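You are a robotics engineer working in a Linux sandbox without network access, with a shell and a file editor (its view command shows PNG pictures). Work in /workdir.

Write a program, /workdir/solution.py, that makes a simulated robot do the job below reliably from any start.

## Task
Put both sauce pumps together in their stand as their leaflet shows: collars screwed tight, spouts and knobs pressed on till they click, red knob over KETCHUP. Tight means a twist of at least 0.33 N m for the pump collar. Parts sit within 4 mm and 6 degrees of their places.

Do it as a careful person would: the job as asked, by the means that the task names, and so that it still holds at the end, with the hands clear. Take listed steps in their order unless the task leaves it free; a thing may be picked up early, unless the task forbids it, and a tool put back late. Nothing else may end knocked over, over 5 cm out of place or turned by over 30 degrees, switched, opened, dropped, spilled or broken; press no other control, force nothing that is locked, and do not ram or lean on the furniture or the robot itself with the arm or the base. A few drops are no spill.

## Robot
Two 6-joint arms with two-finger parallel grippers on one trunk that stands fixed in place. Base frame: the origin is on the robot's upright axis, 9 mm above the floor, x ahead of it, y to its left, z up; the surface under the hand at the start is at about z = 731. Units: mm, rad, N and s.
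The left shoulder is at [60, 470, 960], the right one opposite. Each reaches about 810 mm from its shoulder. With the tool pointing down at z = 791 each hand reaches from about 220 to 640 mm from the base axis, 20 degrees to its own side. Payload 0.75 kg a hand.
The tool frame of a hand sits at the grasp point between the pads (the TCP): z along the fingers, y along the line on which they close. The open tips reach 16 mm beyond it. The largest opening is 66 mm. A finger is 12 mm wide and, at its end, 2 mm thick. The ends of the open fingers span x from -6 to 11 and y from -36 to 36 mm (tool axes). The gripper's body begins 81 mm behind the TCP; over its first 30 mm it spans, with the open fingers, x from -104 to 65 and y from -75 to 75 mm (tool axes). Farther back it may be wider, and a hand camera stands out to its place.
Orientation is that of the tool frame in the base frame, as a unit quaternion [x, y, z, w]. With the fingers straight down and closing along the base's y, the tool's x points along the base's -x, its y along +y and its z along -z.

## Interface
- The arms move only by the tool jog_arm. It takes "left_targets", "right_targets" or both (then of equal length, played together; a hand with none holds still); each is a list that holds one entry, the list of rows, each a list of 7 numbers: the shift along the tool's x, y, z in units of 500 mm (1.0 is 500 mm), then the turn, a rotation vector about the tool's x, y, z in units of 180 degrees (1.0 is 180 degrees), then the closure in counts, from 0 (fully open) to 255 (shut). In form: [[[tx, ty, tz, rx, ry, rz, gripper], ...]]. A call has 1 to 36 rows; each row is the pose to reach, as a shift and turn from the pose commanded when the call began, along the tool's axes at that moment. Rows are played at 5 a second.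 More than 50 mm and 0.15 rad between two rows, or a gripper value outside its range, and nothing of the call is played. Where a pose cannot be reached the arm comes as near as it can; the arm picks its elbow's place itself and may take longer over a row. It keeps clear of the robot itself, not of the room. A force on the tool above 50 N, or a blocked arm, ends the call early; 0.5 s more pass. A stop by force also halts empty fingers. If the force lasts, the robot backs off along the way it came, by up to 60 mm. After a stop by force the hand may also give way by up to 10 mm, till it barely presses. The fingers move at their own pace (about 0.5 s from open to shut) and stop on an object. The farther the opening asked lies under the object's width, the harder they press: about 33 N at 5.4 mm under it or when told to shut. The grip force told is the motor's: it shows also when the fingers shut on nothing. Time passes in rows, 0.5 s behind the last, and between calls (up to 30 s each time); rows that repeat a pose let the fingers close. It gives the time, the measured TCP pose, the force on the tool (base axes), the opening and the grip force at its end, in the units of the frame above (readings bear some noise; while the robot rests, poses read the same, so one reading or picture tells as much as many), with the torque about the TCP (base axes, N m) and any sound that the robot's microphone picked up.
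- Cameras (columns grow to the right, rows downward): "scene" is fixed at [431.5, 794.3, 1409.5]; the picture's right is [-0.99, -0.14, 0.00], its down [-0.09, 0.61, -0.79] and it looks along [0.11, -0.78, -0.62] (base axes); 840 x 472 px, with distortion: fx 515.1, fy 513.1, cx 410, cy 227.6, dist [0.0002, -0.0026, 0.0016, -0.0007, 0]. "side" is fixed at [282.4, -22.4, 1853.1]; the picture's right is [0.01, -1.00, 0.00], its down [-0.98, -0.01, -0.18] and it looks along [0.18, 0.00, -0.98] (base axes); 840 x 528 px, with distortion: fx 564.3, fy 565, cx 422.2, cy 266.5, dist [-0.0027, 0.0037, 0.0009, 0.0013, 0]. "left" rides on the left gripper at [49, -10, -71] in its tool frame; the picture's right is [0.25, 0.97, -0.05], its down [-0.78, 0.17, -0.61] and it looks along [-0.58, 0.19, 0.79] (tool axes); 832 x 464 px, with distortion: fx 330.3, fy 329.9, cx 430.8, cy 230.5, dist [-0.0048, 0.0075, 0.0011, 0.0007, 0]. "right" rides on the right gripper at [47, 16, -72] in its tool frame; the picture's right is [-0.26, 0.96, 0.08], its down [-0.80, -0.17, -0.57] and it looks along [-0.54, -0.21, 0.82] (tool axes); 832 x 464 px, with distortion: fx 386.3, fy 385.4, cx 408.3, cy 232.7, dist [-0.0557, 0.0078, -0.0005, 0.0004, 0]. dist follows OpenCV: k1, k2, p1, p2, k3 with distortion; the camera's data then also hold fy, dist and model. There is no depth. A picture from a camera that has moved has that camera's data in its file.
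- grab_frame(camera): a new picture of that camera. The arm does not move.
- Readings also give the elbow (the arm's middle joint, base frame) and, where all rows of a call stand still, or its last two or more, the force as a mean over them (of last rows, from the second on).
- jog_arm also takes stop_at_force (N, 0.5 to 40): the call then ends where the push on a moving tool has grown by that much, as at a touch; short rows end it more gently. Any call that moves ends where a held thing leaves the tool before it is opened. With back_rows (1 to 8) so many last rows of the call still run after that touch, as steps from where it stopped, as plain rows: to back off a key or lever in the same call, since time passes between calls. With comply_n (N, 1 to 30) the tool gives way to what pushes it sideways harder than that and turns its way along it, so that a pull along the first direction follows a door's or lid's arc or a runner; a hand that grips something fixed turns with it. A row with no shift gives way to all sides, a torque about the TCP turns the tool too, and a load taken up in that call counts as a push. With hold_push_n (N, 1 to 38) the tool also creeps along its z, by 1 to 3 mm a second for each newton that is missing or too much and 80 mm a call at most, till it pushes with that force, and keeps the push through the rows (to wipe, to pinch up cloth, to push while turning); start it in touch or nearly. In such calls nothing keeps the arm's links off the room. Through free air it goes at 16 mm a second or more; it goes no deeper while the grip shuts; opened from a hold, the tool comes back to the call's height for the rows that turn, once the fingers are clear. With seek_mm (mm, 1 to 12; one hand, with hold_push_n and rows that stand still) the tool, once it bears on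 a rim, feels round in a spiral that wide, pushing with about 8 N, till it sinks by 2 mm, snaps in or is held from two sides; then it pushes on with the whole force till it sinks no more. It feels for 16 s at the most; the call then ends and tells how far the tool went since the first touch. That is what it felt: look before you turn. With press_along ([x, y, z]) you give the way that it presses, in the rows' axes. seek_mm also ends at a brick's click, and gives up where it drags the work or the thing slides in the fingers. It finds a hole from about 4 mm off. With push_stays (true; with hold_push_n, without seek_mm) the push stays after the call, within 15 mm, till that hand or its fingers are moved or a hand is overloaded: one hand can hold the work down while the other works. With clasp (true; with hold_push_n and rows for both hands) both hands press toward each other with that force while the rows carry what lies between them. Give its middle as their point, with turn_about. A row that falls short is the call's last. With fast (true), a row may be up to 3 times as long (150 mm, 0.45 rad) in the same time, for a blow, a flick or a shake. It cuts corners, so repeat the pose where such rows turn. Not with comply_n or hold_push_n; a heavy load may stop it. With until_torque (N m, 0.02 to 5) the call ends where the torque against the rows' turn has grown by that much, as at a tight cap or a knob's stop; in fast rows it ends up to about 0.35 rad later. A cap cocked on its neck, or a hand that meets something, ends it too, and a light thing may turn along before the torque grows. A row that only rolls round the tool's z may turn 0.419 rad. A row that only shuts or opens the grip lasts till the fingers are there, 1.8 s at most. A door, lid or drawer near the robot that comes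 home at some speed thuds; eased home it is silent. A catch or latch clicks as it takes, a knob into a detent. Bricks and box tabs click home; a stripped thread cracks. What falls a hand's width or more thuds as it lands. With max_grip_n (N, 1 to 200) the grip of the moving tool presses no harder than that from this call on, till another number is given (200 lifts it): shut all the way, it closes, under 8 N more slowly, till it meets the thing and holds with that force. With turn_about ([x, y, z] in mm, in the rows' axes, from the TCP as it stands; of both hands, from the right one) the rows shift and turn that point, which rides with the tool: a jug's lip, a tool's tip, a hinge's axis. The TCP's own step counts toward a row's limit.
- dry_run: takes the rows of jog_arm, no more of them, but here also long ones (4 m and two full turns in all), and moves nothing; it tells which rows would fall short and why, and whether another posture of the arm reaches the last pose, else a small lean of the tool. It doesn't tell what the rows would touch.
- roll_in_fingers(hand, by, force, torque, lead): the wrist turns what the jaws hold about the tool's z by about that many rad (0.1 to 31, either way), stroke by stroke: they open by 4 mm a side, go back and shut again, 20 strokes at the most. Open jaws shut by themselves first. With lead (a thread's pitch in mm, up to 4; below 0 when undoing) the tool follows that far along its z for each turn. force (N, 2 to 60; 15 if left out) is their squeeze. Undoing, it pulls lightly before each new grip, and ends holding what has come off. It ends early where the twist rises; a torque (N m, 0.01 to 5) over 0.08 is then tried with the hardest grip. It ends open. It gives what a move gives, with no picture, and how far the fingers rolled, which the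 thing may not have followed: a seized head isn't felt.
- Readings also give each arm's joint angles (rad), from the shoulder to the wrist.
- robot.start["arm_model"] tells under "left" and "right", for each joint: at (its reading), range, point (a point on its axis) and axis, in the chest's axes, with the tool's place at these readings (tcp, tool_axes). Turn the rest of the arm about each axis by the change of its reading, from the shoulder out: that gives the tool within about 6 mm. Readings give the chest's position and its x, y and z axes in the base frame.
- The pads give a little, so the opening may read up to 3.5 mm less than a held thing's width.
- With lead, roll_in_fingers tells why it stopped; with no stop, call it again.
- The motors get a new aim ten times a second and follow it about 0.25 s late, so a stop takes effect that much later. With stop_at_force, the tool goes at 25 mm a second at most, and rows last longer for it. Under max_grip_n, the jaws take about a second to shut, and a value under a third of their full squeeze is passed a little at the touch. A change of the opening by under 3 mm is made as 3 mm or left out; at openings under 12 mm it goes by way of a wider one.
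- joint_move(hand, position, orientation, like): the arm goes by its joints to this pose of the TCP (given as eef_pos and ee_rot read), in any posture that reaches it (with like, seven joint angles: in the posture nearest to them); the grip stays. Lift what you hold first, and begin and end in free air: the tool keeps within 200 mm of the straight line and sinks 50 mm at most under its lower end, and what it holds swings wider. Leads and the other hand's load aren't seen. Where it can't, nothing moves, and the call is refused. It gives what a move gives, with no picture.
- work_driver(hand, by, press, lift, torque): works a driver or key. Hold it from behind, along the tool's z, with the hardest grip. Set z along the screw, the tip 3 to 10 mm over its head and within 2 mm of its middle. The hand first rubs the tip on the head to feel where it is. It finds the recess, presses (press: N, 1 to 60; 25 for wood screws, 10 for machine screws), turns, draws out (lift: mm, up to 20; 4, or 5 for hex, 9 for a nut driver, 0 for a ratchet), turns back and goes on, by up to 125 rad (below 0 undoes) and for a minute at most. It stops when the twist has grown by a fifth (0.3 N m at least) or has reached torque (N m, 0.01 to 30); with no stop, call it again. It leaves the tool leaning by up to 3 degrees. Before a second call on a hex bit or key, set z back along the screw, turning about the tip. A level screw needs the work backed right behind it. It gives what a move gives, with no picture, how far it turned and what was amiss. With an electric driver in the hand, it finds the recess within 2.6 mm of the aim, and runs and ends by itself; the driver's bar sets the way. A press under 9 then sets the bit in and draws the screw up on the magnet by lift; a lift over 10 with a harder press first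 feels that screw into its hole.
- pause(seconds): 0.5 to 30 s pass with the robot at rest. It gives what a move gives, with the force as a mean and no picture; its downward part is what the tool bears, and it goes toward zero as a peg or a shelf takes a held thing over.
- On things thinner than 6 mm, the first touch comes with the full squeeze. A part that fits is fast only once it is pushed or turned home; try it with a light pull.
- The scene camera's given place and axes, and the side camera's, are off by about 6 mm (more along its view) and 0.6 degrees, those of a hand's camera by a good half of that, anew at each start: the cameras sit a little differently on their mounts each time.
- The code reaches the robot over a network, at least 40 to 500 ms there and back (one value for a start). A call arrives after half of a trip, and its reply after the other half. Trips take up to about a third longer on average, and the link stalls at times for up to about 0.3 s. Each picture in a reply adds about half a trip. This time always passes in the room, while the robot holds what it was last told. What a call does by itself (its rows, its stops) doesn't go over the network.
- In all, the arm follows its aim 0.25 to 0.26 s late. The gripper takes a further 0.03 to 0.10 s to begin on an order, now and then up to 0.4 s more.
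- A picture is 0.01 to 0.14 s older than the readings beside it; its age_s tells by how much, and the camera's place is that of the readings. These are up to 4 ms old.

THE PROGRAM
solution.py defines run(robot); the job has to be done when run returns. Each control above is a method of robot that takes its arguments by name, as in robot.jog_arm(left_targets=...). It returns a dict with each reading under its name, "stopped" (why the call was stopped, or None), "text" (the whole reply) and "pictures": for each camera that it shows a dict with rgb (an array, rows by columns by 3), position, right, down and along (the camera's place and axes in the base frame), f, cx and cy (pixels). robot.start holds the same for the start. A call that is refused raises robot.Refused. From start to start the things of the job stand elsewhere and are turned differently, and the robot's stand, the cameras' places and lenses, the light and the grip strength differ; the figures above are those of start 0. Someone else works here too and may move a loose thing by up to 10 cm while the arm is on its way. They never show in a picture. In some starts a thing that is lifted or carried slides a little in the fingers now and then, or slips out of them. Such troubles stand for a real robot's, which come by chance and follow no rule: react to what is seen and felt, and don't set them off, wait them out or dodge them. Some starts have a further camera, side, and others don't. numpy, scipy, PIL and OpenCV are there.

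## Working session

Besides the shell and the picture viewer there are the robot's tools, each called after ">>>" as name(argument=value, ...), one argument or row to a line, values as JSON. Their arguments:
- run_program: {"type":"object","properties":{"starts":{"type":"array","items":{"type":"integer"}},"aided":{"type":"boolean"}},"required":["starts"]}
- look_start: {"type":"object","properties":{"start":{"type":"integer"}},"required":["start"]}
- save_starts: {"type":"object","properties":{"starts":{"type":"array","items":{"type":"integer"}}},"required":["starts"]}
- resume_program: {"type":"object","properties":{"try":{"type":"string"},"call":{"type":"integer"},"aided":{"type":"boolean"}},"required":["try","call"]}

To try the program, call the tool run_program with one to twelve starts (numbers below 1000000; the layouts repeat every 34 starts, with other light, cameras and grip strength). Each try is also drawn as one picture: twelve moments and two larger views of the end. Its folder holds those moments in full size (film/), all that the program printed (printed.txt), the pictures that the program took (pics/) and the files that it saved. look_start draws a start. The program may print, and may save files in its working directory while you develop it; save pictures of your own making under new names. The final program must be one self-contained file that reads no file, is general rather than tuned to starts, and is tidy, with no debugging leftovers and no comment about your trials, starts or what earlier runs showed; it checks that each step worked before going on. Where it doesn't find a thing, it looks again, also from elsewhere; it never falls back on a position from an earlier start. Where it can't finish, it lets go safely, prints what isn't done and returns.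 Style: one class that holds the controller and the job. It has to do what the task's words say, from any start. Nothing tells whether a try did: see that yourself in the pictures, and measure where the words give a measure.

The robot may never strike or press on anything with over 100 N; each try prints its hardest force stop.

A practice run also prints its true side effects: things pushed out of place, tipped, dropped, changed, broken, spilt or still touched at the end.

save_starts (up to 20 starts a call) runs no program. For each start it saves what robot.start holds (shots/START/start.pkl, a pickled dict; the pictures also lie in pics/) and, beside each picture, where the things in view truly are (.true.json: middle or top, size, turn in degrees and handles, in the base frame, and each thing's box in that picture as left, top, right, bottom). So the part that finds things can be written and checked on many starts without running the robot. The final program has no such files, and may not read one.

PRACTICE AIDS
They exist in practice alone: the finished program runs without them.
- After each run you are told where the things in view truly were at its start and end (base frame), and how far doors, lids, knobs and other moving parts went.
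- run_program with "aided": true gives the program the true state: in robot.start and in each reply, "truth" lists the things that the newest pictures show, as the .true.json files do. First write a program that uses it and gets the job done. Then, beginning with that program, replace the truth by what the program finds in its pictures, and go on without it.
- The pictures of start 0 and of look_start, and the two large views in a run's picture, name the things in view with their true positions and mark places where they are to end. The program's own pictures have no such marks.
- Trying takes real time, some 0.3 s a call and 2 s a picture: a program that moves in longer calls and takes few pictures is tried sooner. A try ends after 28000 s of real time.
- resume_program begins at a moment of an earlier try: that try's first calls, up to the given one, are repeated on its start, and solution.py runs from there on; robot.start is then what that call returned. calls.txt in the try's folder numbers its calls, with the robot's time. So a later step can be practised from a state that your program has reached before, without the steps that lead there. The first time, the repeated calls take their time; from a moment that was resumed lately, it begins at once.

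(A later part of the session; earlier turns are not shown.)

```bash
cd /workdir && cat code/e_know.py
```

```text
# -------------------------------------------------------------------------------------------------- the job

FAINT, PLAIN = .2, .45
TIGHT, VERY_TIGHT = .42, .6
PASSING, SLIDING = (.2, .2, .2, .6, .6, .6), (.6, 2.6, .6, .8, .25, .8)


class PumpAssembly:
    """Knows where things are, moves the arms and does the job.

    All that has a place is a frame in one tree: parts hang from the mat, from the part that they sit in or from a
    hand. One Kalman filter holds these frames, the common scale of the parts and the offsets of the joints.
    A step that goes wrong raises RuntimeError and is tried again from what is then seen.
    """

    def __init__(self, robot):
        self.robot, self.net, self.random = robot, load_net(), np.random.default_rng(0)
        self.frames, self.parts, self.views, self.arms, self.cameras, self.seated = [], [], [], [], {}, {}
        self.offsets, self.moves, self.clicks = np.r_[-.03, np.zeros(12)], 0, 0
        self.surveyed, self.troubled, self.wanted = False, False, None
        self.P = np.diag(np.r_[.04, np.tile([.6, .5, .6, 1.7, 1.7, 4], 2) * DEG] ** 2)
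        self.mat = self.add_frame(None, np.eye(4), np.zeros(6), "mat")
        self.stand = self.add_part(STAND, (0, 0, .2, .7, .7, 0))
        self.landmarks = [self.mat] + [self.add_frame(self.mat, np.eye(4), (0, 0, 0, 1.5, 1.5, 0), f"holder{number}")
                                       for number in range(len(HOLDERS))]
        self.add_frame(self.mat, pose(about(Y, .52), (165, 0, 0)), shape="leaflets")
        for number, hand in enumerate(HANDS):
            self.arms.append(Record(hand=hand, shoulder=np.array([60., 470 * SIDE[hand], 960]), opening=WIDE_OPEN,
                                    slot=slice(1 + 6 * number, 7 + 6 * number), trim=np.zeros(6),
                                    parked=np.array([-.1 * SIDE[hand], -.45, 1.95, 0, 1.25, 0]), aim=None,
                                    in_step=False, held=None, squeeze=FULL_SQUEEZE, last_opening=WIDE_OPEN))
        self.note(robot.start)
        for arm, other in zip(self.arms, self.arms[::-1]):
            arm.other, arm.last_seen = other, arm.reading
            arm.tool = self.add_frame(None, np.eye(4), PASSING, arm=arm)
            arm.fingers = [self.add_frame(arm.tool, np.eye(4), shape="finger") for _ in range(2)]
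            arm.mount = inverse(arm.reading) @ camera_pose(robot.start["pictures"][arm.hand])
            self.cameras[arm.hand] = self.add_frame(arm.tool, arm.mount, (.35, .35, .35, 3, 3, 4))
        for name, picture in robot.start["pictures"].items():
            if name not in HANDS:
                self.cameras[name] = self.add_frame(None, camera_pose(picture), (.5, .5, .5, 7, 7, 7))

    # ------------------------------------------------------------------------------------- where things are

    @property
    def scale(self):
        return np.exp(self.offsets[0])

    def add_frame(self, parent, T, spread=None, shape=None, arm=None):
        frame = Record(parent=parent, T=T, shape=shape, arm=arm, slot=None, known=True, number=len(self.frames),
                       scales=shape not in (None, "finger"))
        self.frames.append(frame)
        if spread is not None:
            frame.slot, self.P = slice(len(self.P), len(self.P) + 6), np.pad(self.P, (0, 6))
            self.loosen(frame, spread)
        return frame

    def add_part(self, kind, spread):
        part = self.add_frame(self.mat, np.eye(4), spread, kind.name)
        vars(part).update(kind=kind, known=kind is STAND, bay=None, fit=None, doubted=False, home=False, picks=0, misses=0)
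        self.parts.append(part)
        return part

    def blur(self, frame, spread):
        """Makes a frame more unsure by a spread (degrees, mm); a held part turns about the grip."""
        root = np.diag(np.multiply(spread, [DEG] * 3 + [1] * 3))
        if frame.scales and frame.parent and frame.parent.arm:
            root[3:, :3] = skew(TIPS / 2 - frame.T[:3, 3]) @ root[:3, :3]
        self.P[frame.slot, frame.slot] += root @ root.T

    def loosen(self, frame, spread, keep=0.):
        """Makes a frame as unsure as the spread says, keeping a share of what was known."""
        self.P[frame.slot] *= keep
        self.P[:, frame.slot] *= keep
        self.blur(frame, np.multiply(spread, np.sqrt(1 - keep ** 2)))

    def size(self, frame):
        return self.scale if frame and frame.scales else 1

    def angles(self, arm):
        return arm.q + self.offsets[arm.slot]

    def base_of(self, frame):
        if frame.parent:
            return self.pose_of(frame.parent)
        return links(frame.arm.shoulder, self.angles(frame.arm))[3] if frame.arm else np.eye(4)

    def pose_of(self, frame):
        return self.base_of(frame) @ stretched(frame.T, self.size(frame.parent))

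    def in_world(self, frame, T):
        return self.pose_of(frame) @ stretched(T, self.size(frame))

    def in_frame(self, frame, W):
        return stretched(inverse(self.pose_of(frame)) @ W, 1 / self.size(frame))

    def hang(self, part, parent, spread):
        part.T, part.parent = self.in_frame(parent, self.pose_of(part)), parent
        self.loosen(part, spread)

    def twists(self, frame):
        """How a frame turns and shifts, about the origin, with each of the filter's unknowns."""
        J, base = self.twists(frame.parent) if frame.parent else np.zeros((6, len(self.P))), self.base_of(frame)
        R, shift = base[:3, :3], base[:3, :3] @ frame.T[:3, 3] * self.size(frame.parent)
        if frame.arm:
            J[:, frame.arm.slot] = joint_twists(frame.arm.shoulder, self.angles(frame.arm))
        if frame.parent and frame.parent.scales:
            J[3:, 0] += shift
        if frame.slot:
            J[:, frame.slot] = np.block([[R, 0 * R], [skew(base[:3, 3] + shift) @ R, R * self.size(frame.parent)]])
        return J

    def belief(self):
        return self.offsets, [frame.T for frame in self.frames], self.P.copy()

    def believe(self, belief, step=None):
        self.offsets, poses, self.P = belief[0], belief[1], belief[2].copy()
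        for frame, T in zip(self.frames, poses):
            frame.T = nudged(T, step[frame.slot]) if frame.slot and step is not None else T
        if step is not None:
            self.offsets = self.offsets + step[:len(self.offsets)]

    # ---------------------------------------------------------------------------------------------- looking

    def in_sight(self, view):
        """The frames that a view may show, and their meshes and poses in its camera."""
        to_camera, frames, items = inverse(self.pose_of(view.camera)), [], []
        for frame in self.frames:
            if frame.shape and frame.known and (view.moves == self.moves or not frame.parent or not frame.parent.arm):
                shape, M = MESHES[frame.shape], scaled(to_camera @ self.pose_of(frame), self.size(frame))
                middle = apply(M, shape.middle)
                if (np.abs(middle[:2]) < middle[2] * view.centre * 1.1 / view.focal + 1.7 * shape.radius).all():
                    frames.append(frame)
                    items.append((shape, M))
        return frames, items

    def fit(self, views, wanted, shaken=False):
        """Fits all that is unsure to the outlines of some frames; gives (points matched, points due) for each."""
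        start, step, numbers = self.belief(), np.zeros(len(self.P)), {frame.number for frame in wanted}
        if shaken:
            step = self.random.multivariate_normal(step, self.P, check_valid="ignore", method="eigh")
            self.believe(start, step)
        for cooling in .55 ** np.arange(12):
            H, g, widest, tally = np.zeros_like(self.P), np.zeros_like(step), 0, np.zeros((len(self.frames), 2))
            for view in views:
                frames, items = self.in_sight(view)
                which = [k for k, frame in enumerate(frames) if frame.number in numbers
                         and (frame.shape != "finger" or frame.parent is view.camera.parent)]
                edge, C = outline(items, view.focal, 9, which), self.pose_of(view.camera)
                slope = np.c_[edge.normal, -(edge.normal * edge.P[:, :2]).sum(1) / edge.P[:, 2]] @ C[:3, :3].T
                zoom = view.focal / edge.P[:, 2]
                rows = np.c_[np.cross(apply(C, edge.P), slope), slope] * zoom[:, None]
                spread, moves, camera = np.zeros(len(rows)), {}, self.twists(view.camera)
                for k in np.unique(edge.item):
                    A, own = self.twists(frames[k]) - camera, edge.item == k
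                    A[3:, 0] -= C[:3, :3] @ items[k][1][:3, 3] * frames[k].scales
                    spread[own], moves[k] = np.sqrt(np.abs((rows[own] @ (A @ self.P @ A.T) * rows[own]).sum(1))), A
                spread, grain = np.minimum(spread, 25) * cooling, np.hypot(.6, .2 * zoom)
                offset, trust, hidden = edge_offsets(view, edge, 2.5 * spread + 4 * grain)
                weight = trust / (1 + (offset / (1.5 * grain + 1.2 * spread)) ** 2) ** 2 / (grain ** 2 + spread ** 2 / 10)
                for k, A in moves.items():
                    own = edge.item == k
                    terms = np.c_[rows[own], offset[own], grain[own]]
                    S = terms.T @ (terms * weight[own, None]) * 25 / (25 + own.sum())
                    S -= np.outer(S[7], S[7]) / (S[7, 7] + 6)
                    H, g = H + A.T @ S[:6, :6] @ A, g + A.T @ S[:6, 6]
                    due = own & ~hidden
                    tally[frames[k].number] += (due & (trust > 0) & (np.abs(offset) < 2 * grain)).sum(), due.sum()
                    widest = max(widest, np.median(spread[own] / grain[own]))
            P = np.linalg.solve(np.eye(len(H)) + self.P @ H, self.P)
            step = P @ (g + H @ step)
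            self.believe(start, step)
            if widest < .6 and cooling < 1:
                break
        self.P = (P + P.T) / 2
        return tally

    def take_in(self, pictures):
        """Corrects what is known by new pictures, and notes which parts do not show where they should."""
        views = [develop(self.net, picture) for picture in pictures.values()]
        for view, name in zip(views, pictures):
            view.camera, view.moves = self.cameras[name], self.moves
        wanted, fingers = self.landmarks + self.parts, []
        for arm in self.arms:
            if arm.hand in pictures:
                self.note_pose(arm, camera_pose(pictures[arm.hand]) @ inverse(arm.mount), arm.q)
            keep, arm.last_seen = np.exp(-span(arm.last_seen, arm.reading) / 150), arm.reading
            arm.tool.T = nudged(np.eye(4), gap(np.eye(4), arm.tool.T) * keep)
            self.loosen(arm.tool, PASSING, keep)
            for finger, side in zip(arm.fingers, (np.eye(4), MIRROR)):
                finger.T = side @ pose(at=Y * arm.width / 2)
            fingers += arm.fingers * (not self.surveyed)
        start, tries = self.belief(), []
        while len(tries) < (2 if self.surveyed else 12) and not any(found.quality > .62 for found in tries):
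            matched, due = self.fit(views, wanted + fingers, bool(tries)).T
            quality = sum(matched[frame.number] for frame in wanted) / (sum(due[frame.number] for frame in wanted) + 10)
            tries.append(Record(quality=quality, belief=self.belief(), matched=matched, due=due))
            self.believe(start)
        best = max(tries, key=lambda found: found.quality)
        for part in self.parts:
            part.fit = best.matched[part.number] / best.due[part.number] if best.due[part.number] >= 20 else None
        amiss = [part.number for part in self.parts if part.fit is not None and part.fit < .3]
        if amiss and self.surveyed:
            self.fit(views, [frame for frame in wanted if frame.number not in amiss])
        elif best.quality > .4 or self.surveyed:
            self.believe(best.belief)
        else:
            return 0
        for view in views:
            view.camera = Record(parent=self.mat, T=self.in_frame(self.mat, self.pose_of(view.camera)), slot=None,
                                 arm=None)
        self.views = self.views[-11:] + views
        return best.quality

    def pictures(self, *cameras):
        return {name: self.listen(self.robot.grab_frame(camera=name))["pictures"][name] for name in cameras}

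    def look(self, *cameras):
        """Takes pictures in; a loose part that does not show at its place is followed if it plainly shows nearby."""
        self.take_in(self.pictures(*cameras))
        for part in self.parts * self.surveyed:
            if part.parent is self.mat and part.bay is None and part.fit is not None:
                was, views = part.T, self.views[-len(cameras):]
                part.doubted = part.fit < FAINT and not (self.find(part, views) > PLAIN and norm((part.T - was)[:3, 3]) < 150)
                if part.doubted:
                    part.T, part.known, part.fit = was, True, 0
                    self.lay(part, 1.5)

    def inspect(self, part, *cameras):
        """Looks at a part and tells whether it may be there; where it shows badly, poses farther off are tried."""
        def score(poses):
            return likeness(part.kind, self.in_frame(self.mat, self.in_world(part.parent, poses)), views)

        self.look(*cameras)
        views, loose = self.views[-len(cameras):], part.parent is self.mat
        if part.fit is not None and part.fit < PLAIN:
            tries, former = [(part.fit, self.belief())], score(part.T)
            self.loosen(part, (2.5, 12, 2.5, 5, 1, 5) if part.parent.arm else (5, 5, 8, 4, 4, 1 if loose else 4))
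            start = self.belief()
            poses = nudged(part.T, 1.5 * self.random.multivariate_normal(np.zeros(6), self.P[part.slot, part.slot], 1000))
            for part.T in [part.T, *poses[np.argsort(-score(poses))[:4]]]:
                matched, due = self.fit(views, [part])[part.number]
                if matched > max(PLAIN, part.fit + .15) * (due + 5) and score(part.T) > former - .1:
                    tries.append((matched / (due + 5), self.belief()))
                self.believe(start)
            part.fit, best = max(tries, key=lambda found: found[0])
            self.believe(best)
        return part.fit is None or part.fit > FAINT or not loose and score(part.T) > .3

    def ground(self, points, margin=0):
        """The height of the mat or the table under points of the mat's frame."""
        return np.where((np.abs(points[..., :2] + (19.9, 0)) + margin < (159.9, 410.2)).all(-1), 0, TABLE_Z)

    def guesses(self, kind, views):
        """Place by place, likely poses (in the mat's frame) of a kind of part among the pixels that no known part explains."""
        worth, sights, open_views = kind.worth, [np.zeros((0, 7))], []
        for view in views:
            rows, columns = np.nonzero(worth[view.labels] > .5)
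            rays, labels, C = rays_through(view, rows, columns), view.labels.copy(), view.camera.T
            landing = apply(C, rays * -C[2, 3] / np.minimum(rays @ C[2, :3], -.01)[:, None])
            taken = np.zeros_like(labels)
            taken[rows, columns] = cast([item for item in self.in_sight(view)[1] if worth[item[0].labels].max() > .5], rays)[1]
            taken = cv2.dilate(taken, np.ones((9, 9)))[rows, columns] > 0
            taken |= (np.abs(landing[:, :2] + (70, 0)) > (320, 620)).any(1)
            labels[rows[taken], columns[taken]] = BEYOND
            open_views.append(Record(**{**vars(view), "labels": labels}))
            sights.append(np.c_[0 * rays + C[:3, 3], rays @ C[:3, :3].T, labels[rows, columns]][~taken])
        sights = np.concatenate(sights)
        if len(sights) < 12:
            return

        def climb(poses):
            for size in .6 ** np.arange(7):
                steps = self.random.normal(0, size, (len(poses), 24, 6)) * (np.arange(24) > 0)[:, None]
                tries = nudged(poses[:, None] @ middle, steps * [.07, .07, .2, wide, wide, 2.5]) @ inverse(middle)
                scores = likeness(kind, tries, open_views)
                poses, scores = tries[np.arange(len(poses)), scores.argmax(1)], scores.max(1)
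                best = np.argsort(-scores)[:int(6 + 14 * size)]
                poses, scores = poses[best], scores[best]
            return poses, scores

        count, wide, middle = 1500, 1 + kind.shape.radius / 9, pose(at=kind.dots.mean(0))
        origin, ray, label = np.split(self.random.choice(sights, count), [3, 6], axis=1)
        poses = pose(about(Z, self.random.uniform(0, 2 * np.pi, count))) @ self.random.choice(kind.rests, count)
        poses[::8] = pose(turn(self.random.normal(0, .5, (len(poses[::8]), 3)))) @ poses[::8]
        dot = kind.dots[(self.random.random((count, len(kind.dots))) + (kind.shape.labels[kind.faces] == label)).argmax(1)]
        dot = (poses @ pose(at=dot))[:, :3, 3]
        fall = np.minimum(ray[:, 2:], -.02)
        level = np.where(np.arange(count) % 4, self.ground(origin + ray * (dot - origin)[:, 2:] / fall),
                         self.random.uniform(0, 125, count))
        poses = shifted(poses, origin + ray * (level[:, None] + (dot - origin)[:, 2:]) / fall - dot)
        poses = poses[np.argsort(-likeness(kind, poses, open_views) + .2 * (level > 0))]
        turned = np.array([pose(about(Z, azimuth * DEG)) @ rest for rest in kind.rests for azimuth in range(
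            0, 360 // kind.turns if abs(rest[2, 2]) > .99 else 360, 30)])
        for _ in range(4):
            best = climb(poses[:12])[0][0]
            lowest = apply(best, kind.shape.V)[:, 2].min()
            near, scores = climb(np.r_[shifted(turned, ((best - turned) @ middle)[:, :3, 3] * [1, 1, 0] + lowest * Z), best[None]])
            found = []
            for T in near[scores > max(.8 * scores[0], .3)]:
                if len(found) < 5 and all(span(T @ middle, nearest_like(kind, other, T) @ middle, 25) > 8 for other in found):
                    found.append(T)
            yield found
            poses = poses[np.argsort(norm(((poses - best) @ middle)[:, :2, 3]) < 50, kind="stable")]

    def find(self, part, views):
        """Seeks a part in some views; tells how well it fits there."""
        self.hang(part, self.mat, np.zeros(6))
        former, part.known, tries = [part.T] if part.known else [], False, [(0, part.T)]
        for poses in itertools.chain([former], self.guesses(part.kind, views)):
            for part.T in poses:
                for _ in range(2):
                    part.known = True
                    self.loosen(part, (5, 5, 6, 3, 3, 2.5))
                    matched, due = self.fit(views, [part])[part.number]
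                    tries += [(matched / (due + 15), part.T)] * int(matched > .3 * (due + 15))
                    if not .15 < matched / (due + 15) < .65:
                        break
            part.known = False
            if max(found[0] for found in tries) > .5:
                break
        part.fit, part.T = max(tries, key=lambda found: found[0])
        part.known = bool(part.fit > 0)
        self.lay(part, 1.5)
        if part.known and part.kind.name == "knob":
            part.red = self.redness(part, L.knob)
        return part.fit

    def lay(self, part, slack):
        """Takes a loose part not to sink into the ground, and to rest flat on it if it nearly does."""
        kind, points = part.kind, apply(part.T, part.kind.shape.V)
        sunk = (self.ground(points, 6) - points[:, 2]).max()
        part.T, part.flat = shifted(part.T, max(sunk - 1.2 * (kind.name != "ball"), 0) * Z), False
        middle = apply(part.T, kind.shape.middle)
        if kind.name == "ball":
            part.T, part.flat = pose(at=middle - kind.shape.middle), sunk > -3
            return self.loosen(part, (0, 0, 0, slack, slack, 1))
        if kind.turns == ROUND:
            part.T = part.T @ pose(about(Z, np.arctan2(part.T[2, 1], part.T[2, 0])))
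        for up in kind.rests[:2, 2, :3] if kind.name == "spout" else [*kind.rests[:, 2, :3], -Z]:
            flat = swung(part.T, aligning(part.T[:3, :3] @ up, Z), middle)
            air, rocking = apply(flat, kind.shape.V)[:, 2].min() - self.ground(middle), .3 if abs(up[2]) > .99 else 1
            if part.T[2, :3] @ up > .9 and span(flat, part.T, max(kind.shape.radius, 40)) < 3.5 and abs(air) < 3:
                part.T, part.flat = shifted(flat, -air * Z), True
                return self.loosen(part, (rocking, rocking, slack, slack, slack, .5))
        return self.loosen(part, (2.5, 2.5, 1.5 * slack, slack, slack, 1))

    def redness(self, frame, label, side=0):
        """How red the pixels with a label are on a frame, or on its one side."""
        colours = [np.zeros((0, 3))]
        for view in self.views:
            rows, columns = np.nonzero(view.labels == label)
            rays, M = rays_through(view, rows, columns), inverse(self.in_frame(frame, self.pose_of(view.camera)))
            depth, _, owner = cast([(MESHES[frame.shape], M)], rays)
            colours.append(view.rgb[rows, columns][(owner == 0) & (apply(inverse(M), rays * depth[:, None])[:, 1] * side >= 0)])
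        red, green, _ = np.concatenate(colours).T
        return np.median((red - green) / (red + green + 1)) if len(red) else 0
```

```bash
cd /workdir && cat code/f_move.py code/g_plan.py
```

```text
    # ----------------------------------------------------------------------------------------------- moving

    def note_pose(self, arm, reading, q):
        arm.reading, arm.q = reading, joints(arm.shoulder, reading, q)[0] if abs(q[4]) > .05 else q

    def listen(self, reply):
        self.clicks += any(sound in reply.get("text", "").partition("heard")[2] for sound in ("click", "snap"))
        return reply

    def note(self, reply):
        for arm in self.arms:
            at, quaternion, angles, arm.width, arm.force, arm.moment = (np.array(reply[f"{arm.hand}_{name}"]) for name in (
                "eef_pos", "ee_rot", "joint angles", "gripper_width", "contact_force", "moment"))
            self.note_pose(arm, pose(Rotation.from_quat(quaternion).as_matrix(), at),
                           np.delete(angles, 2) * np.where([1, 0, 0, 1, 0, 1], -SIDE[arm.hand], 1))
        self.moves += 1
        self.listen(reply)

    def play(self, arm, aims, pushing=False):
        """Sets the fingers, then commands the tool through poses; those of a push may lie out of reach."""
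        rows, arm.last_opening = [arm.aim] * (1 + 2 * (arm.opening != arm.last_opening)), arm.opening
        for aim in aims:
            last, step = rows[-1], gap(rows[-1], aim)
            count = int(max(norm(step[:3]) / .14, norm(step[3:]) / 47)) + 1
            rows += [nudged(last, step * (k + 1) / count) for k in range(count)]
        while len(rows) > 1:
            steps = gap(np.eye(4), inverse(arm.aim) @ np.array(rows[1:37]))
            steps = steps[np.cumsum(norm(steps[:, :3]) > 2.9) == 0]
            targets = np.c_[steps[:, 3:] / 500, steps[:, :3] / np.pi, [round(255 - 255 * arm.opening / WIDE_OPEN)] * len(steps)]
            reply = self.robot.jog_arm(**{f"{arm.hand}_targets": [targets.tolist()]}, max_grip_n=arm.squeeze)
            self.note(reply)
            rows = rows[len(steps):]
            arm.aim = rows[0]
            if reply["stopped"] or "out of reach" in reply["text"] or norm((arm.aim - arm.reading)[:3, 3]) > 80:
                for each in self.arms:
                    each.aim, each.in_step = each.reading, False
                if pushing and not reply["stopped"]:
                    return
                raise RuntimeError(f"the {arm.hand} arm was {reply['stopped'] or 'left short of its aim'}")

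    def drive(self, arm, path, push=None):
        """Takes the joints along a path, making up for sag and friction; in touch, with a push (N) at the tips."""
        if not arm.in_step:
            self.hop(arm, arm.q)
        path = np.array(path) - self.offsets[arm.slot]
        (sag, play), steps, ways = sag_and_play(path), np.diff(np.r_[arm.q[None], path], axis=0), [np.zeros(6)]
        moving = np.abs(steps).sum(0) > LEAST_MOVE
        for step in steps:
            ways.append(np.clip(ways[-1] + 2 * step / LEAST_MOVE, -1, 1) * moving)
        aims = path - sag + ways[1:] * play + arm.trim
        if push is not None:
            aims += [np.r_[np.cross(apply(links(arm.shoulder, q)[3], TIPS), push), push] @ joint_twists(arm.shoulder, q)
                     / STIFFNESS for q in path]
        self.play(arm, links(arm.shoulder, np.r_[aims, aims[-1:]])[3], push is not None)
        if push is None and abs(arm.q[4]) > .15:
            free = span(links(arm.shoulder, path[-1])[3], arm.reading, 100) < 4
            arm.trim = np.clip(.85 * arm.trim + .3 * (path[-1] - arm.q) * moving * free, -.25 * DEG, .25 * DEG)

    def reach(self, arm, T, near=None):
        return joints(arm.shoulder, T @ inverse(arm.tool.T), self.angles(arm) if near is None else near)

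    def trace(self, arm, tools):
        """The joint angles that take the tool on through a row of poses."""
        path = [self.angles(arm)]
        for T in tools:
            path.append(self.reach(arm, T, path[-1])[0].clip(JOINT_LOW - .06, JOINT_HIGH + .06))
        if span(links(arm.shoulder, path[-1])[3] @ arm.tool.T, tools[-1]) > 1 + span(tools[0], tools[-1]) / 8:
            raise RuntimeError(f"the {arm.hand} arm does not reach that far")
        return path[1:]

    def glide(self, arm, T, pace=10, push=None):
        """Moves the tool in a straight line, by about so many mm a row; gives the step that is then missing."""
        here = self.pose_of(arm.tool)
        self.drive(arm, self.trace(arm, nudged(here, np.outer(eased(span(here, T) / pace), gap(here, T)))), push)
        return gap(self.pose_of(arm.tool), T)

    def close_in(self, arm, T, within=1., pace=10):
        """Glides and corrects until the tool is within so many mm of the pose; tells whether the way was free."""
        for _ in range(4):
            missing = self.glide(arm, T, pace)
            if norm(missing[3:]) > 7 or norm(missing * [60, 60, 60, 1, 1, .5]) < within:
                break
        return norm(missing[3:]) < 3.5

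    def wiggle(self, arm, T):
        """Presses lightly toward a pose while the tool circles, so that a part slips off a rim and into its hole."""
        angles = np.arange(18) * .8
        circle = np.c_[np.cos(angles), np.sin(angles), 0 * angles] * np.interp(angles, [0, 10, angles[-1]], [1, 3, 0])[:, None]
        self.drive(arm, self.trace(arm, shifted(T, circle)), -Z)

    def open_to(self, arm, opening):
        arm.opening = min(opening, WIDE_OPEN)
        self.play(arm, [])

    def room(self, tools, balls, obstacles, far):
        """For each solid and each tool pose, how far it stays from balls that ride with the tool, up to far."""
        groups = np.pad(balls, ((0, -len(balls) % 16), (0, 0)), "edge").reshape(-1, 16, 4).astype("f")
        centres, found = groups[..., :3].mean(1), [np.full(len(tools), far, "f")]
        reach = (norm(groups[..., :3] - centres[:, None]) + groups[..., 3]).max(1) + far
        for shape, W, size in obstacles:
            M = (inverse(W) @ tools / size).astype("f")
            coarse = apply(M, centres).astype("f")
            for body in SOLIDS[shape]:
                i, j = np.nonzero(distance_to(body, coarse) * size < reach)
                if len(i):
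                    points = groups[j, :, :3] @ M[i, :3, :3].swapaxes(1, 2) + M[i, None, :3, 3]
                    found.append(found[0].copy())
                    np.minimum.at(found[-1], i, (distance_to(body, points) * size - groups[j, :, 3]).min(1))
        return np.array(found)

    def obstacles(self, but=None):
        return [("platform", np.eye(4), 1), ("ground", self.pose_of(self.mat), self.scale)] + [
            (frame.shape, self.pose_of(frame), self.scale) for frame in self.frames
            if frame.shape in SOLIDS and frame.known and frame is not but and not (frame.parent and frame.parent.arm)]

    def load(self, arm):
        """Balls round a hand and what it holds, in the tool's frame."""
        balls = hand_balls(max(arm.width, arm.opening))
        if arm.held:
            balls = np.r_[balls, np.insert(apply(scaled(arm.held.T, self.scale), arm.held.kind.cloud), 3, 3, axis=1)]
        return balls

    def apart(self, arm, path, others):
        """For each posture of an arm, how far it stays from the other arm in any of its postures."""
        found = []
        for one, postures in ((arm, path), (arm.other, others)):
            balls = [(0, 0, -5, 40), (0, 40, -70, 55), (0, -40, -70, 55), (40, 0, -90, 42), (-70, 0, -120, 50),
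                     (0, 0, -135, 50), (0, 0, -200, 55)]
            if one.held:
                balls.append((*apply(one.held.T, one.held.kind.shape.middle), one.held.kind.shape.radius))
            balls, (_, fore, _, tool) = np.array(balls), links(one.shoulder, np.array(postures))
            found += [np.concatenate([apply(tool, balls[:, :3]), apply(fore, np.outer([60, 150, 230], X))], 1),
                      np.r_[balls[:, 3], 55, 55, 55]]
        own, radii, theirs, their_radii = found
        return (norm(own[:, :, None, None] - theirs) - radii[:, None, None] - their_radii).min((1, 2, 3))

    def routes(self, arm, start, goal):
        """Ways from one posture to another, the plainest first."""
        def raised(q, height):
            tool = links(arm.shoulder, q)[3][:3, 3]
            return q - np.eye(6)[1] * max(height - tool[2], 0) / max(norm(tool - arm.shoulder), 300)

        heights = links(arm.shoulder, np.array([start, goal]))[3][:, 2, 3]
        for height in heights.min() + np.array([0, 30, 60, 100, 140, 190, 250, 320]):
            yield [start, raised(start, height), raised((start + goal) / 2, height), raised(goal, height), goal]
        for number in range(60):
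            via = [raised(q, height + self.random.uniform(20, 200)) + self.random.normal(0, number / 300, 6)
                   for q, height in zip((start, goal), heights)]
            between = arm.parked + self.random.random() * ((via[0] + via[1]) / 2 - arm.parked)
            yield np.clip([start, via[0], between, via[1], goal], JOINT_LOW + [0, 0, .35, 0, 0, 0], JOINT_HIGH)

    def travel(self, arm, goal, other_is_busy=False):
        """Takes an arm to a posture on a way that keeps clear of everything; the other arm makes room unless it is busy."""
        start, balls, obstacles, best = self.angles(arm), self.load(arm), self.obstacles(), (np.inf,)
        if norm(goal - start) < .01:
            return
        for stops in self.routes(arm, start, goal):
            path = joint_line(stops, .018)
            tools = links(arm.shoulder, path)[3]
            room, way = self.room(tools, balls, obstacles, 30).min(0), np.r_[0, np.cumsum(span(tools[1:], tools[:-1], 100))]
            need = np.minimum(min(room[0], 8) - 2 + .2 * way, min(room[-1], 8) - 2 + .2 * (way[-1] - way)).clip(None, 28)
            lack = ((need - room) / (need.clip(0) + 6)).max(initial=0)
            if room.min() >= min(room[0], room[-1], 5) - 2:
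                best = min(best, (way[-1] + 1500 * lack, path, room), key=lambda found: found[0])
            if not lack:
                break
        if not np.isfinite(best[0]):
            raise RuntimeError(f"the {arm.hand} arm finds no free way")
        _, path, room = best
        gaps = self.apart(arm, path, [self.angles(arm.other)])
        if gaps.min() < min(gaps[0] - 3, 15) and goal is not arm.parked:
            if other_is_busy:
                return
            self.park(arm.other)
        changes = np.diff(path, axis=0)
        stretched_wrist = (np.abs(path[1:, 4]) < .2) & (norm(changes[:, 3:]) > .003)
        cuts = np.diff(stretched_wrist) | stretched_wrist[1:] & (norm(np.diff(changes, axis=0)) > .01)
        for leg in np.split(np.arange(len(changes)), np.flatnonzero(cuts) + 1):
            if stretched_wrist[leg[0]]:
                with contextlib.suppress(self.robot.Refused):
                    self.hop(arm, path[leg[-1] + 1] - self.offsets[arm.slot])
                    continue
            self.cruise(arm, path[leg[0]:leg[-1] + 2], room[leg[0]:leg[-1] + 2])

    def cruise(self, arm, path, room):
        """Drives along a path, slowly at its ends, with a part in hand and where there is little room."""
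        tools = links(arm.shoulder, path)[3]
        steps = np.maximum(span(tools[1:], tools[:-1], 335), 200 * np.abs(np.diff(path, axis=0)).max(1)) + 1e-6
        way = np.cumsum(steps) - steps / 2
        pace = np.minimum(5 * np.sqrt(np.minimum(way, steps.sum() - way)), 5 + 1.3 * np.minimum(room[1:], room[:-1]).clip(0))
        rows = np.r_[0, np.cumsum(steps / pace.clip(None, 26 if arm.held else 50))]
        marks = np.linspace(0, rows[-1], int(rows[-1]) + 2)[1:]
        self.drive(arm, np.transpose([np.interp(marks, rows, angles) for angles in path.T]))

    def hop(self, arm, q):
        """An absolute move by the joints: it passes a stretched wrist, and afterward the commanded pose is known exactly."""
        aim = links(arm.shoulder, q - sag_and_play(q)[0])[3]
        like = np.insert(q * np.where([1, 0, 0, 1, 0, 1], -SIDE[arm.hand], 1), 2, 0)
        self.note(self.robot.joint_move(hand=arm.hand, position=aim[:3, 3].tolist(), like=like.tolist(),
                                        orientation=Rotation.from_matrix(aim[:3, :3]).as_quat().tolist()))
        arm.aim, arm.in_step = aim, span(links(arm.shoulder, q)[3], arm.reading) < 30
        if not arm.in_step:
            raise RuntimeError(f"the {arm.hand} arm was held up")

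    def park(self, arm):
        self.travel(arm, arm.parked)

    def make_room(self, arm, postures):
        if self.apart(arm, postures, [self.angles(arm.other)]).min() < 15:
            self.park(arm.other)

    def watch(self, arm, point, others=(), rise=30, nearest=170):
        """Puts a hand where its camera sees a point from about so many degrees above, clear of the other's postures."""
        radial, others = np.arctan2(*(point - arm.shoulder)[1::-1]), [*others, self.angles(arm.other)]
        aside, above, distance = (grid.ravel() for grid in np.meshgrid(
            np.arange(-60, 61, 15), np.arange(15, 76, 10), nearest + np.array([0, 40, 90, 160])))
        R = tool_axes(radial + aside * DEG, (52 - above) * DEG)
        eyes = point - R @ arm.mount[:3, 2] * distance[:, None]
        postures, margin = self.reach(arm, pose(R, eyes - R @ arm.mount[:3, 3]), np.zeros(6))
        cost = np.abs(aside) / 40 + np.abs(above - rise) / 15 + distance / 60 + 99 * (margin < .03)
        arm.opening, tools = WIDE_OPEN, links(arm.shoulder, postures)[3]
        cost += 99 * (self.room(tools, self.load(arm), self.obstacles(), 30).min(0) < 28)
        cost += (99 if len(others) > 1 else 2) * (self.apart(arm, postures, others) < 18)
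        ring = point + 14 * np.array([X, Y, -X, -Y, 0 * Z])
        bodies = [(MESHES[shape], scaled(W, size)) for shape, W, size in self.obstacles() if shape in MESHES]
        bodies += [(MESHES["finger"], self.pose_of(finger)) for finger in arm.other.fingers]
        for k in itertools.takewhile(lambda k: cost[k] < min(cost.min() + 9, 60), np.argsort(cost)):
            to_camera = inverse(tools[k] @ arm.mount)
            points = apply(to_camera, ring)
            cost[k] += (cast([(shape, to_camera @ W) for shape, W in bodies], points / points[:, 2:])[0]
                        < points[:, 2] - 30).sum() + self.random.random() / 2 - 9
        if cost.min() > 50:
            return False
        self.travel(arm, postures[cost.argmin()], len(others) > 1)
        return span(tools[cost.argmin()], self.pose_of(arm.tool)) < 40

    # --------------------------------------------------------------------------------------------- planning

    def grips_of(self, holds):
        return stretched(holds.tips, self.scale) @ pose(at=-TIPS)

    def crowding(self, tools, openings, obstacles, lenient=False):
        """The cost of being near to things, at tool poses and on the way there."""
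        cost = np.zeros(len(tools))
        for back, opening in itertools.product((0, 14, 34), np.unique(openings)):
            i = np.flatnonzero((openings == opening) & np.isfinite(cost))
            room = self.room(backed(tools[i], back), hand_balls(opening * self.scale), obstacles, 12)
            cost[i] = np.maximum(cost[i], np.where(room < .5 - 2 * lenient, np.inf,
                                                   8 * np.exp(-room.clip(-2) / 2.5) - .06).sum(0))
        return cost

    def strain(self, arm, tools, lift, lenient=False):
        """The cost of tool poses to an arm that must also lift them and draw them back."""
        cost, i = np.full(len(tools), np.inf), np.flatnonzero(tools[:, 2, 2] < .1)
        i = i[norm(tools[i, :3, 3] - HAND * tools[i, :3, 2] - arm.shoulder) < norm(UPPER_ARM) + FOREARM]
        q, margin = joints(arm.shoulder, tools[i])
        moved, margins = joints(arm.shoulder, np.array([shifted(tools[i], lift * Z), backed(tools[i], 45)]), q)
        margin, bend = np.minimum(margin, margins.min(0)), (np.r_[q[None], moved][..., 4] * np.sign(q[:, 4])).min(0)
        cost[i] = np.where(margin < -.03 * lenient, np.inf, 1.5 * np.exp(-margin.clip(-1) / .06) + 6 * np.exp(-bend.clip(0) / .14)
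                           + .15 * (q[:, 3] ** 2 + q[:, 5] ** 2) + 2 * (1 + tools[i, 2, 2]) ** 2)
        return cost

    def holds(self, arm, part, places, grips, openings, lift, lenient=False):
        """For each place of a part and each grip, the least cost of holding it so, and the tool's pose."""
        tools = places[:, None, None] @ stretched(part.kind.likes, self.scale) @ grips[:, None]
        shape, tools = tools.shape[:3], tools.reshape(-1, 4, 4)
        cost = self.strain(arm, tools, lift, lenient)
        i = np.flatnonzero(np.isfinite(cost))
        cost[i] += self.crowding(tools[i], np.broadcast_to(openings[:, None], shape).ravel()[i], self.obstacles(part),
                                 lenient)
        best = cost.reshape(shape).argmin(2) + np.arange(0, len(cost), shape[2]).reshape(shape[:2])
        return cost[best], tools[best]

    def spots(self, part, tipped=False):
        """Poses in which a part can be laid down: in the open, a spout also in a holder, at a pinch just as it is held.

        A tipped part is stood on its edge so that it settles right side up.
        """
        kind, mat, obstacles, arm = part.kind, self.pose_of(self.mat), self.obstacles(part), part.parent.arm
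        rests = kind.rests[:2 if kind.turns == ROUND or kind.name == "spout" else 1]
        if tipped:
            rests = resting(kind.shape, TIPPED)
        if arm and arm.tries > 3:
            R, balls = (inverse(mat) @ self.pose_of(part))[:3, :3], self.load(arm)
            lowest = (apply(pose(R) @ inverse(part.T), balls[:, :3])[:, 2] - balls[:, 3]).min()
            rests = [pose(R, -(R @ kind.shape.middle) * [1, 1, 0] - lowest / self.scale * Z)]

        def room(poses, balls, *ignored):
            things = [thing for thing in obstacles if thing[0] not in ("ground", *ignored)]
            return self.room(mat @ stretched(poses, self.scale), np.insert(balls, 3, 0, axis=1), things, rim + 70).min(0)

        points = np.array(list(itertools.product(range(-290, 100, 15), range(-400, 401, 20), [0.])))
        points[:, 2], rim = self.ground(points), min(kind.shape.radius, 65) + 12
        points = points[np.ptp(self.ground(points[:, None] + rim * np.array([X, Y, -X, -Y, 0 * Z])), axis=1) == 0]
        openness = room(pose(at=points), np.outer([10, 60], Z))
        points = points[np.unique([(norm(apply(mat, points)[:, :2] - wish) - 5 * openness).argmin()
                                   for wish in ((340, 0), (380, 260), (380, -260))])]
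        poses = np.array([pose(about(Z, azimuth * DEG), point) @ rest for point in points for rest in rests
                          for azimuth in range(0, 360 // kind.turns if abs(rest[2, 2]) > .99 else 360, 30)])
        poses = poses[(np.ptp(self.ground(apply(poses, kind.cloud)), axis=1) == 0) & (room(poses, kind.cloud) > 15)]
        if kind.name == "spout":
            upright = np.array([pose(about(Z, azimuth * DEG), (x, y, 0)) for x, y, *_ in HOLDERS[3::5]
                                for azimuth in range(0, 360, 30)])
            poses = np.r_[poses, upright[room(upright, kind.cloud, "mat") > 10]]
        return mat @ stretched(poses, self.scale)

    def plan(self, part, goals, patience):
        """The cost, arm and grip for taking a part to one of some poses, and the spot where it is laid down first, if any."""
        kind, grips, openings = part.kind, self.grips_of(part.kind.holds), part.kind.holds.openings
        own = kind.holds.costs + self.crowding(grips, openings, [(kind.name, np.eye(4), self.scale)]) / 2
        own += 3 * max(part.misses - 1, 0) * self.random.random(len(own))

        def costs(places, lift, wanted):
            found = np.full((len(places), 2, len(grips)), np.inf)
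            for number, arm in enumerate(self.arms):
                i = np.flatnonzero(np.isfinite(np.broadcast_to(wanted, (2, len(grips)))[number]))
                if len(i) and len(places):
                    found[:, number, i] = self.holds(arm, part, places, grips[i], openings[i], lift)[0]
            return found

        start = costs(self.pose_of(part)[None], 35, own)[0] + own
        end = costs(goals, kind.mouth - kind.drop + 14, own).min(0, initial=np.inf)
        totals, spots = (start + end)[None], []
        if not totals.min() < start.min() + (end + own).min() + patience and np.isfinite(start.min() + end.min()):
            spots = self.spots(part)
            for wanted in (np.minimum(start, end), own):
                between, onward = costs(spots, 30, wanted), end
                for _ in range(3):
                    via = between + (between + own + onward).min((1, 2), keepdims=True) + patience
                    onward = np.minimum(end, via.min(0, initial=np.inf))
                totals = start + np.r_[end[None], via]
                if totals.min() < 30 + patience:
                    break
        spot, number, grip = np.unravel_index(totals.argmin(), totals.shape)
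        return Record(cost=totals.min(), arm=self.arms[number], grip=grip, spot=spots[spot - 1] if spot else None)
```

```bash
cd /workdir && sed -n 1,300p code/h_job.py
```

```text
    # ---------------------------------------------------------------------------------------------- finding

    def find_stand(self, pictures):
        """Places the stand by the pictures, then each camera by the stand."""
        tops = []
        for picture in pictures.values():
            view, C = develop(self.net, picture), camera_pose(picture)
            rays = rays_through(view, *np.nonzero((view.labels == L.rim) | (view.labels == L.well))) @ C[:3, :3].T
            points = C[:3, 3] + rays * (830 - C[2, 3]) / rays[:, 2:]
            tops.append(points[self.random.random(len(rays)) < (norm(points - C[:3, 3]) / view.focal / 2) ** 2])
        tops = np.concatenate(tops)
        tops = tops[norm(tops[:, :2]) < 900]
        if len(tops) < 50:
            return False
        self.mat.T = pose(at=np.median(tops, 0) - 80 * Z)
        self.loosen(self.mat, (.03, .03, 5, 20, 20, 10))
        return any([self.take_in({name: pictures[name]}) for name in sorted(pictures, reverse=True)])

    def look_from(self, arms, point, rise, nearest):
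        """Takes a view of a point with the first of some hands that can get one."""
        for arm in arms:
            if self.watch(arm, point, rise=rise, nearest=nearest):
                return self.look(arm.hand)

    def look_round(self, arm):
        """Takes views of a hand's side of the table, and behind the stand once it is known what stands in the way."""
        for x, y, z in ((-170, 70, 30), (10, 190, 30), (-160, 300, 30), (-20, 380, 30), (85, 50, 8))[:4 + self.surveyed]:
            self.look_from([arm], apply(self.mat.T, (x, y * SIDE[arm.hand], z)), 35 + z, 160 + 4 * z)

    def survey(self):
        """Finds the stand and all the parts."""
        if not self.find_stand(self.pictures(*self.cameras)):
            for arm in self.arms:
                self.drive(arm, joint_line([self.angles(arm), self.angles(arm) - [0, .1, 0, 0, .1, 0]]))
            raise RuntimeError("the stand is not to be seen")
        for arm in self.arms:
            self.look_round(arm)
        for kind in sorted(KINDS.values(), key=lambda kind: -kind.shape.radius):
            for _ in kind.bays:
                self.find(self.add_part(kind, np.zeros(6)), self.views)
        self.ketchup = max((1, -1), key=lambda side: self.redness(self.stand, L.ketchup, side))
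        self.surveyed = True
        return True

    def seek(self, part):
        """Looks for a part round its last place, all over the table and closely at each hint; tells whether it plainly shows."""
        def by_distance(T):
            return sorted(self.arms, key=lambda arm: norm(self.in_world(self.mat, T)[:3, 3] - arm.shoulder))

        def fit_near(T, distance):
            (near, far), point = by_distance(T), apply(self.in_world(self.mat, T), part.kind.shape.middle)
            self.look_from([near, far], point, 65, distance)
            if self.find(part, self.views[-1:]) and not (part.flat and part.fit > PLAIN):
                point = apply(self.pose_of(part), part.kind.shape.middle)
                self.look_from([far, near], point, 40, 160 + part.kind.shape.radius)
                self.find(part, self.views[-2:])
            return part.fit

        was, part.known, part.doubted, self.views = part.T, False, False, []
        self.look(*(name for name in self.cameras if name not in HANDS))
        if fit_near(was, 300) > PLAIN:
            return True
        for arm in [None] + by_distance(was):
            if arm:
                self.look_round(arm)
            if self.find(part, self.views) > PLAIN:
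                return True
            part.known = False
            hints = [poses[0] for poses in self.guesses(part.kind, self.views) if poses]
            if any(fit_near(T, 160 + 1.3 * part.kind.shape.radius) for T in hints[:2]):
                return part.fit > PLAIN
        return self.find(part, self.views) > PLAIN

    # --------------------------------------------------------------------------------------------- handling

    def approach(self, arm, part, holds, number):
        """Brings the fingers round a part for one of its grips, by what the hand's camera sees; gives the tool's pose."""
        kind, grip, opening = part.kind, self.grips_of(holds)[number], holds.openings[[number]]
        planned = self.holds(arm, part, self.pose_of(part)[None], grip[None], opening, 35)[1][0, 0]
        arm.opening, arm.release, arm.grasp = opening[0] * self.scale, opening, holds.widths[number] * self.scale
        self.make_room(arm, self.reach(arm, planned[None], np.zeros(6))[0])
        self.travel(arm, self.reach(arm, backed(planned, 45), np.zeros(6))[0])
        for back in (16, 0):
            if part.bay is None:
                self.lay(part, 1 + back / 8)
            else:
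                self.stir(part)
            part.known = self.inspect(part, arm.hand) or part.bay is not None
            tool = nearest_like(kind, self.pose_of(part), planned @ inverse(grip), self.scale) @ grip
            if not part.known or span(tool, planned, 50) > 9:
                raise RuntimeError(f"the {kind.name} has moved")
            free = np.isfinite(self.crowding(tool[None], opening, self.obstacles(part), lenient=True)[0])
            if not (free and self.close_in(arm, backed(tool, back), 1.3 + back / 12)):
                raise RuntimeError(f"the way to the {kind.name} is blocked")
        return tool

    def pick(self, arm, part, number):
        """Takes a part with one of its grips and lifts it."""
        tool = self.approach(arm, part, part.kind.holds, number)
        slip = gap(np.eye(4), inverse(self.pose_of(arm.tool)) @ tool) * [0, 1, 0, 1, 0, 1]
        self.open_to(arm, 0)
        arm.held, arm.tries, part.parent = part, 0, arm.tool
        part.T = nudged(np.eye(4), slip) @ inverse(self.grips_of(part.kind.holds)[number])
        self.loosen(part, (1.3, 4, 1.3, 1.3, .6, 1.3))
        self.check_grip(arm)
        self.glide(arm, shifted(tool, 35 * Z))
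        self.get_clear(arm, -3)
        self.check_held(arm, arm.hand)

    def grips_well(self, arm):
        return max(arm.grasp - 5, .6) < arm.width < arm.grasp + 3

    def check_grip(self, arm):
        if not self.grips_well(arm):
            raise RuntimeError(f"the {arm.held.kind.name} is not in the grip")

    def check_held(self, arm, *cameras):
        self.check_grip(arm)
        if not self.inspect(arm.held, *cameras):
            raise RuntimeError(f"the {arm.held.kind.name} has slid in the grip")

    def withdraw(self, arm):
        """Opens the hand and draws it back."""
        arm.held, arm.squeeze = None, FULL_SQUEEZE
        self.open_to(arm, max(arm.release[0] * self.scale, arm.width + 6))
        self.glide(arm, backed(self.pose_of(arm.tool), 42))

    def get_clear(self, arm, wanted):
        """Draws a hand back, or straight up if it holds a part, until it has the room that is wanted."""
        here = self.pose_of(arm.tool)
        ways = np.array([shifted(here, by * Z) if arm.held else backed(here, by / 2) for by in range(0, 101, 20)])
        room = self.room(ways, self.load(arm), self.obstacles(), 8).min(0).clip(None, wanted)
        best = (room - 99 * (self.reach(arm, ways)[1] < -.05)).argmax()
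        if best:
            self.glide(arm, ways[best])

    def carry(self, arm, places, height):
        """Takes the held part to so many mm over the best of some places; gives its pose there and the arm's postures."""
        part = arm.held
        costs, tools = self.holds(arm, part, places, inverse(part.T)[None], arm.release, height, lenient=True)
        if not np.isfinite(costs.min()):
            raise RuntimeError(f"the {part.kind.name} sits badly in the hand")
        tool = tools[costs.argmin(), 0]
        postures = self.reach(arm, shifted(tool, np.outer([height, height / 2, 0], Z)), np.zeros(6))[0]
        self.make_room(arm, postures)
        self.travel(arm, postures[0])
        self.blur(part, SLIDING)
        self.check_grip(arm)
        return tool @ part.T, postures

    def set_down(self, arm, spots):
        """Lays the held part down on the best of some spots."""
        part, kind = arm.held, arm.held.kind
        spot = self.carry(arm, spots, 26)[0]
        if kind.name == "spout" and spot[2, 2] > .9:
            holder = self.landmarks[4 if self.in_frame(self.mat, spot)[1, 3] > 0 else 9]
            self.lower_in(arm, Record(kind=kind, bay=0, host=holder, T=self.in_frame(self.mat, spot)))
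        else:
            self.inspect(part, arm.hand)
            self.close_in(arm, nearest_like(kind, spot, self.pose_of(part), self.scale) @ inverse(part.T), 2, 6)
        self.hang(part, self.mat, (3, 3, 3, 2, 2, 2))
        self.withdraw(arm)
        part.known = self.inspect(part, arm.hand)
        self.lay(part, 1)

    def recover(self):
        """After trouble, lets go of what the hands do not hold well and draws them out of tight places."""
        self.troubled = True
        for arm in self.arms:
            part, here = arm.held, self.pose_of(arm.tool)
            if part and not self.grips_well(arm):
                if arm.width > 1.2 and here[2, 3] > self.mat.T[2, 3] + 25 and self.inspect(part, arm.hand):
                    arm.grasp = arm.width
                else:
                    self.hang(part, self.mat, np.zeros(6))
                    part.T, part.known, arm.held = shifted(part.T, -part.T[2, 3] * Z), False, None
            if arm.opening == 0 and not arm.held:
                self.withdraw(arm)
            else:
                self.get_clear(arm, 8)

    # ------------------------------------------------------------------------------------------- assembling

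    def berth(self, kind, bay):
        """Where a kind of part belongs in a bay: the part that takes it, and its pose there."""
        return Record(kind=kind, bay=bay, host=self.seated.get((kind.host, bay), self.stand), T=pose(at=kind.seat * [1, bay, 1]))

    def over(self, berth, height=0):
        """The pose of a part on its way in, so many mm over its berth.

        High up, a collar goes by the top of the plunger. The grate leans, to leave room for a finger at the stand's wall.
        """
        kind, aside = berth.kind, np.zeros(3)
        T = self.in_world(berth.host, shifted(berth.T, kind.mouth * Z))
        T = pose(aligning(T[:3, 2], self.mat.T[:3, 2]) @ T[:3, :3], T[:3, 3])
        if kind.name == "collar":
            top = self.in_world(self.seated["plunger", berth.bay], pose(at=73 * Z))
            aside = (inverse(T) @ top)[:3, 3] * [1, 1, 0] * np.interp(height, [24, 34], [0, 1])
        T = T @ pose(at=aside + (height - kind.mouth) * self.scale * Z)
        return T @ swung(np.eye(4), about(Y, -20 * DEG), -21.5 * self.scale * X) if kind.name == "grate" else T

    def stir(self, frame):
        """Allows for the play of a seated part and of those that it sits in."""
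        while frame is not self.mat:
            rocking = .1 * (frame.parent is not self.mat)
            self.blur(frame, (rocking, rocking, .5, .5, .5, rocking))
            frame = frame.parent

    def onlookers(self, arm, point, postures, rise=30):
        """The cameras for an arm's work at a point: its own, and the other hand's if that can be brought to bear."""
        watched = norm(point - arm.other.shoulder) < 900 and self.watch(arm.other, point, postures, rise)
        return [arm.hand, arm.other.hand] if watched else [arm.hand]

    def lower_in(self, arm, berth):
        """Lines the held part up over a berth and lowers it in, a push fit only into the mouth; gives the cameras used.

        A single camera judges distance poorly, so further attempts then aim nearer to it and farther from it.
        """
        part, kind, tight = arm.held, berth.kind, berth.bay and berth.kind.force

        def goal(height):
            return nearest_like(kind, shifted(self.over(berth, height), aside), planned @ part.T, self.scale)

        def tool_at(height):
            return goal(height) @ inverse(part.T)

        def miss(height):
            return gap(self.pose_of(part), goal(height))[3:]

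        def has_entered(height):
            self.blur(part, SLIDING)
            self.check_held(arm, *cameras)
            return apply(self.pose_of(part) - goal(height), kind.shape.V[kind.shape.V[:, 2] < 2])[:, 2].max() < 3.3

        def coax(height):
            self.wiggle(arm, shifted(self.pose_of(arm.tool), miss(height).clip(-5, 5)))
            if tight and miss(height)[2] < -1.5:
                self.press(arm, shifted(self.pose_of(arm.tool), miss(height)), kind.force)

        def enter(mouth, attempt):
            sight = unit((self.pose_of(part) - self.pose_of(self.cameras[arm.hand]))[:3, 3] * [1, 1, 0])
            aside[:] = sight * (0, -4, 4)[attempt] * (len(cameras) == 1)
            for _ in range(3):
                self.close_in(arm, tool_at(mouth + 4), 1)
                held_up = miss(mouth + 4)[2] < -8
                self.check_held(arm, *cameras)
                if held_up and miss(mouth + 4)[2] < -8:
                    raise RuntimeError(f"something lies in the way of the {kind.name}")
                if norm(miss(mouth + 4)[:2]) < 1.2:
                    break
            height = max(mouth - 7, kind.drop)
            self.glide(arm, tool_at(height), 3)
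            if miss(height)[2] > -3.5 and (kind.name == "ball" or mouth < 11 and attempt or has_entered(height)):
                return True
            coax(height)
            return has_entered(height)

        place, postures = self.carry(arm, self.over(berth, kind.drop)[None], kind.mouth - kind.drop + 14)
        planned, aside = place @ inverse(part.T), np.zeros(3)
        cameras = self.onlookers(arm, self.over(berth, kind.mouth)[:3, 3], postures, 30 if berth.bay else 55)
        self.stir(berth.host)
        self.check_held(arm, *cameras)
        for mouth in (kind.mouth - 23, 22.3) if kind.name == "collar" else (kind.mouth,):
            if not any(enter(mouth, attempt) for attempt in range(3)):
                raise RuntimeError(f"the {kind.name} does not go in")
        if not (tight or self.close_in(arm, tool_at(kind.drop), 2, 7)):
            coax(kind.drop)
            self.close_in(arm, tool_at(kind.drop), 2, 7)
            if norm(miss(kind.drop)[:2]) > 5:
                raise RuntimeError(f"the {kind.name} is pushed aside")
        return cameras

    def insert(self, arm, berth):
        """Puts the held part in; a push fit is pressed at least hard enough to stay."""
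        part, kind = arm.held, berth.kind
        part.clicks = self.clicks
        cameras = self.lower_in(arm, berth)
        way, arm.held = gap(self.pose_of(part), self.over(berth, kind.drop))[3:], None
        self.seat(part, berth, self.in_frame(berth.host, self.pose_of(part)))
        self.loosen(part, (1.5, 1.5, 2, 1, 1, 3))
        self.point_ahead(arm, part, cameras)
        part.T = shifted(berth.T, kind.drop * Z * (kind.proud > 3))
        self.loosen(part, (2, 2, 3, 1, 1, 3))
        if kind.force:
            self.press(arm, shifted(self.pose_of(arm.tool), way), kind.force)
        self.withdraw(arm)
        self.check_seat(part, *cameras)

    def point_ahead(self, arm, part, cameras):
        """Turns a spout that the hand holds in its socket until it points to the front of its lid and of the stand."""
        for _ in range(3 * (part.kind.name == "spout")):
            self.blur(part, (1.5, 1.5, 4, .3, .3, .5))
            self.inspect(part, *cameras)
            off = np.mean([heading(self.in_frame(frame, self.pose_of(part))) for frame in (part.parent, self.stand)])
            self.robot.say("point_ahead", round(off / DEG, 1), part.fit)
            if abs(off) < 1.5 * DEG:
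                break
            self.glide(arm, swung(self.pose_of(arm.tool), about(Z, -off), self.pose_of(part)[:3, 3]), 2)
            part.T = part.T @ pose(about(Z, -off))
```

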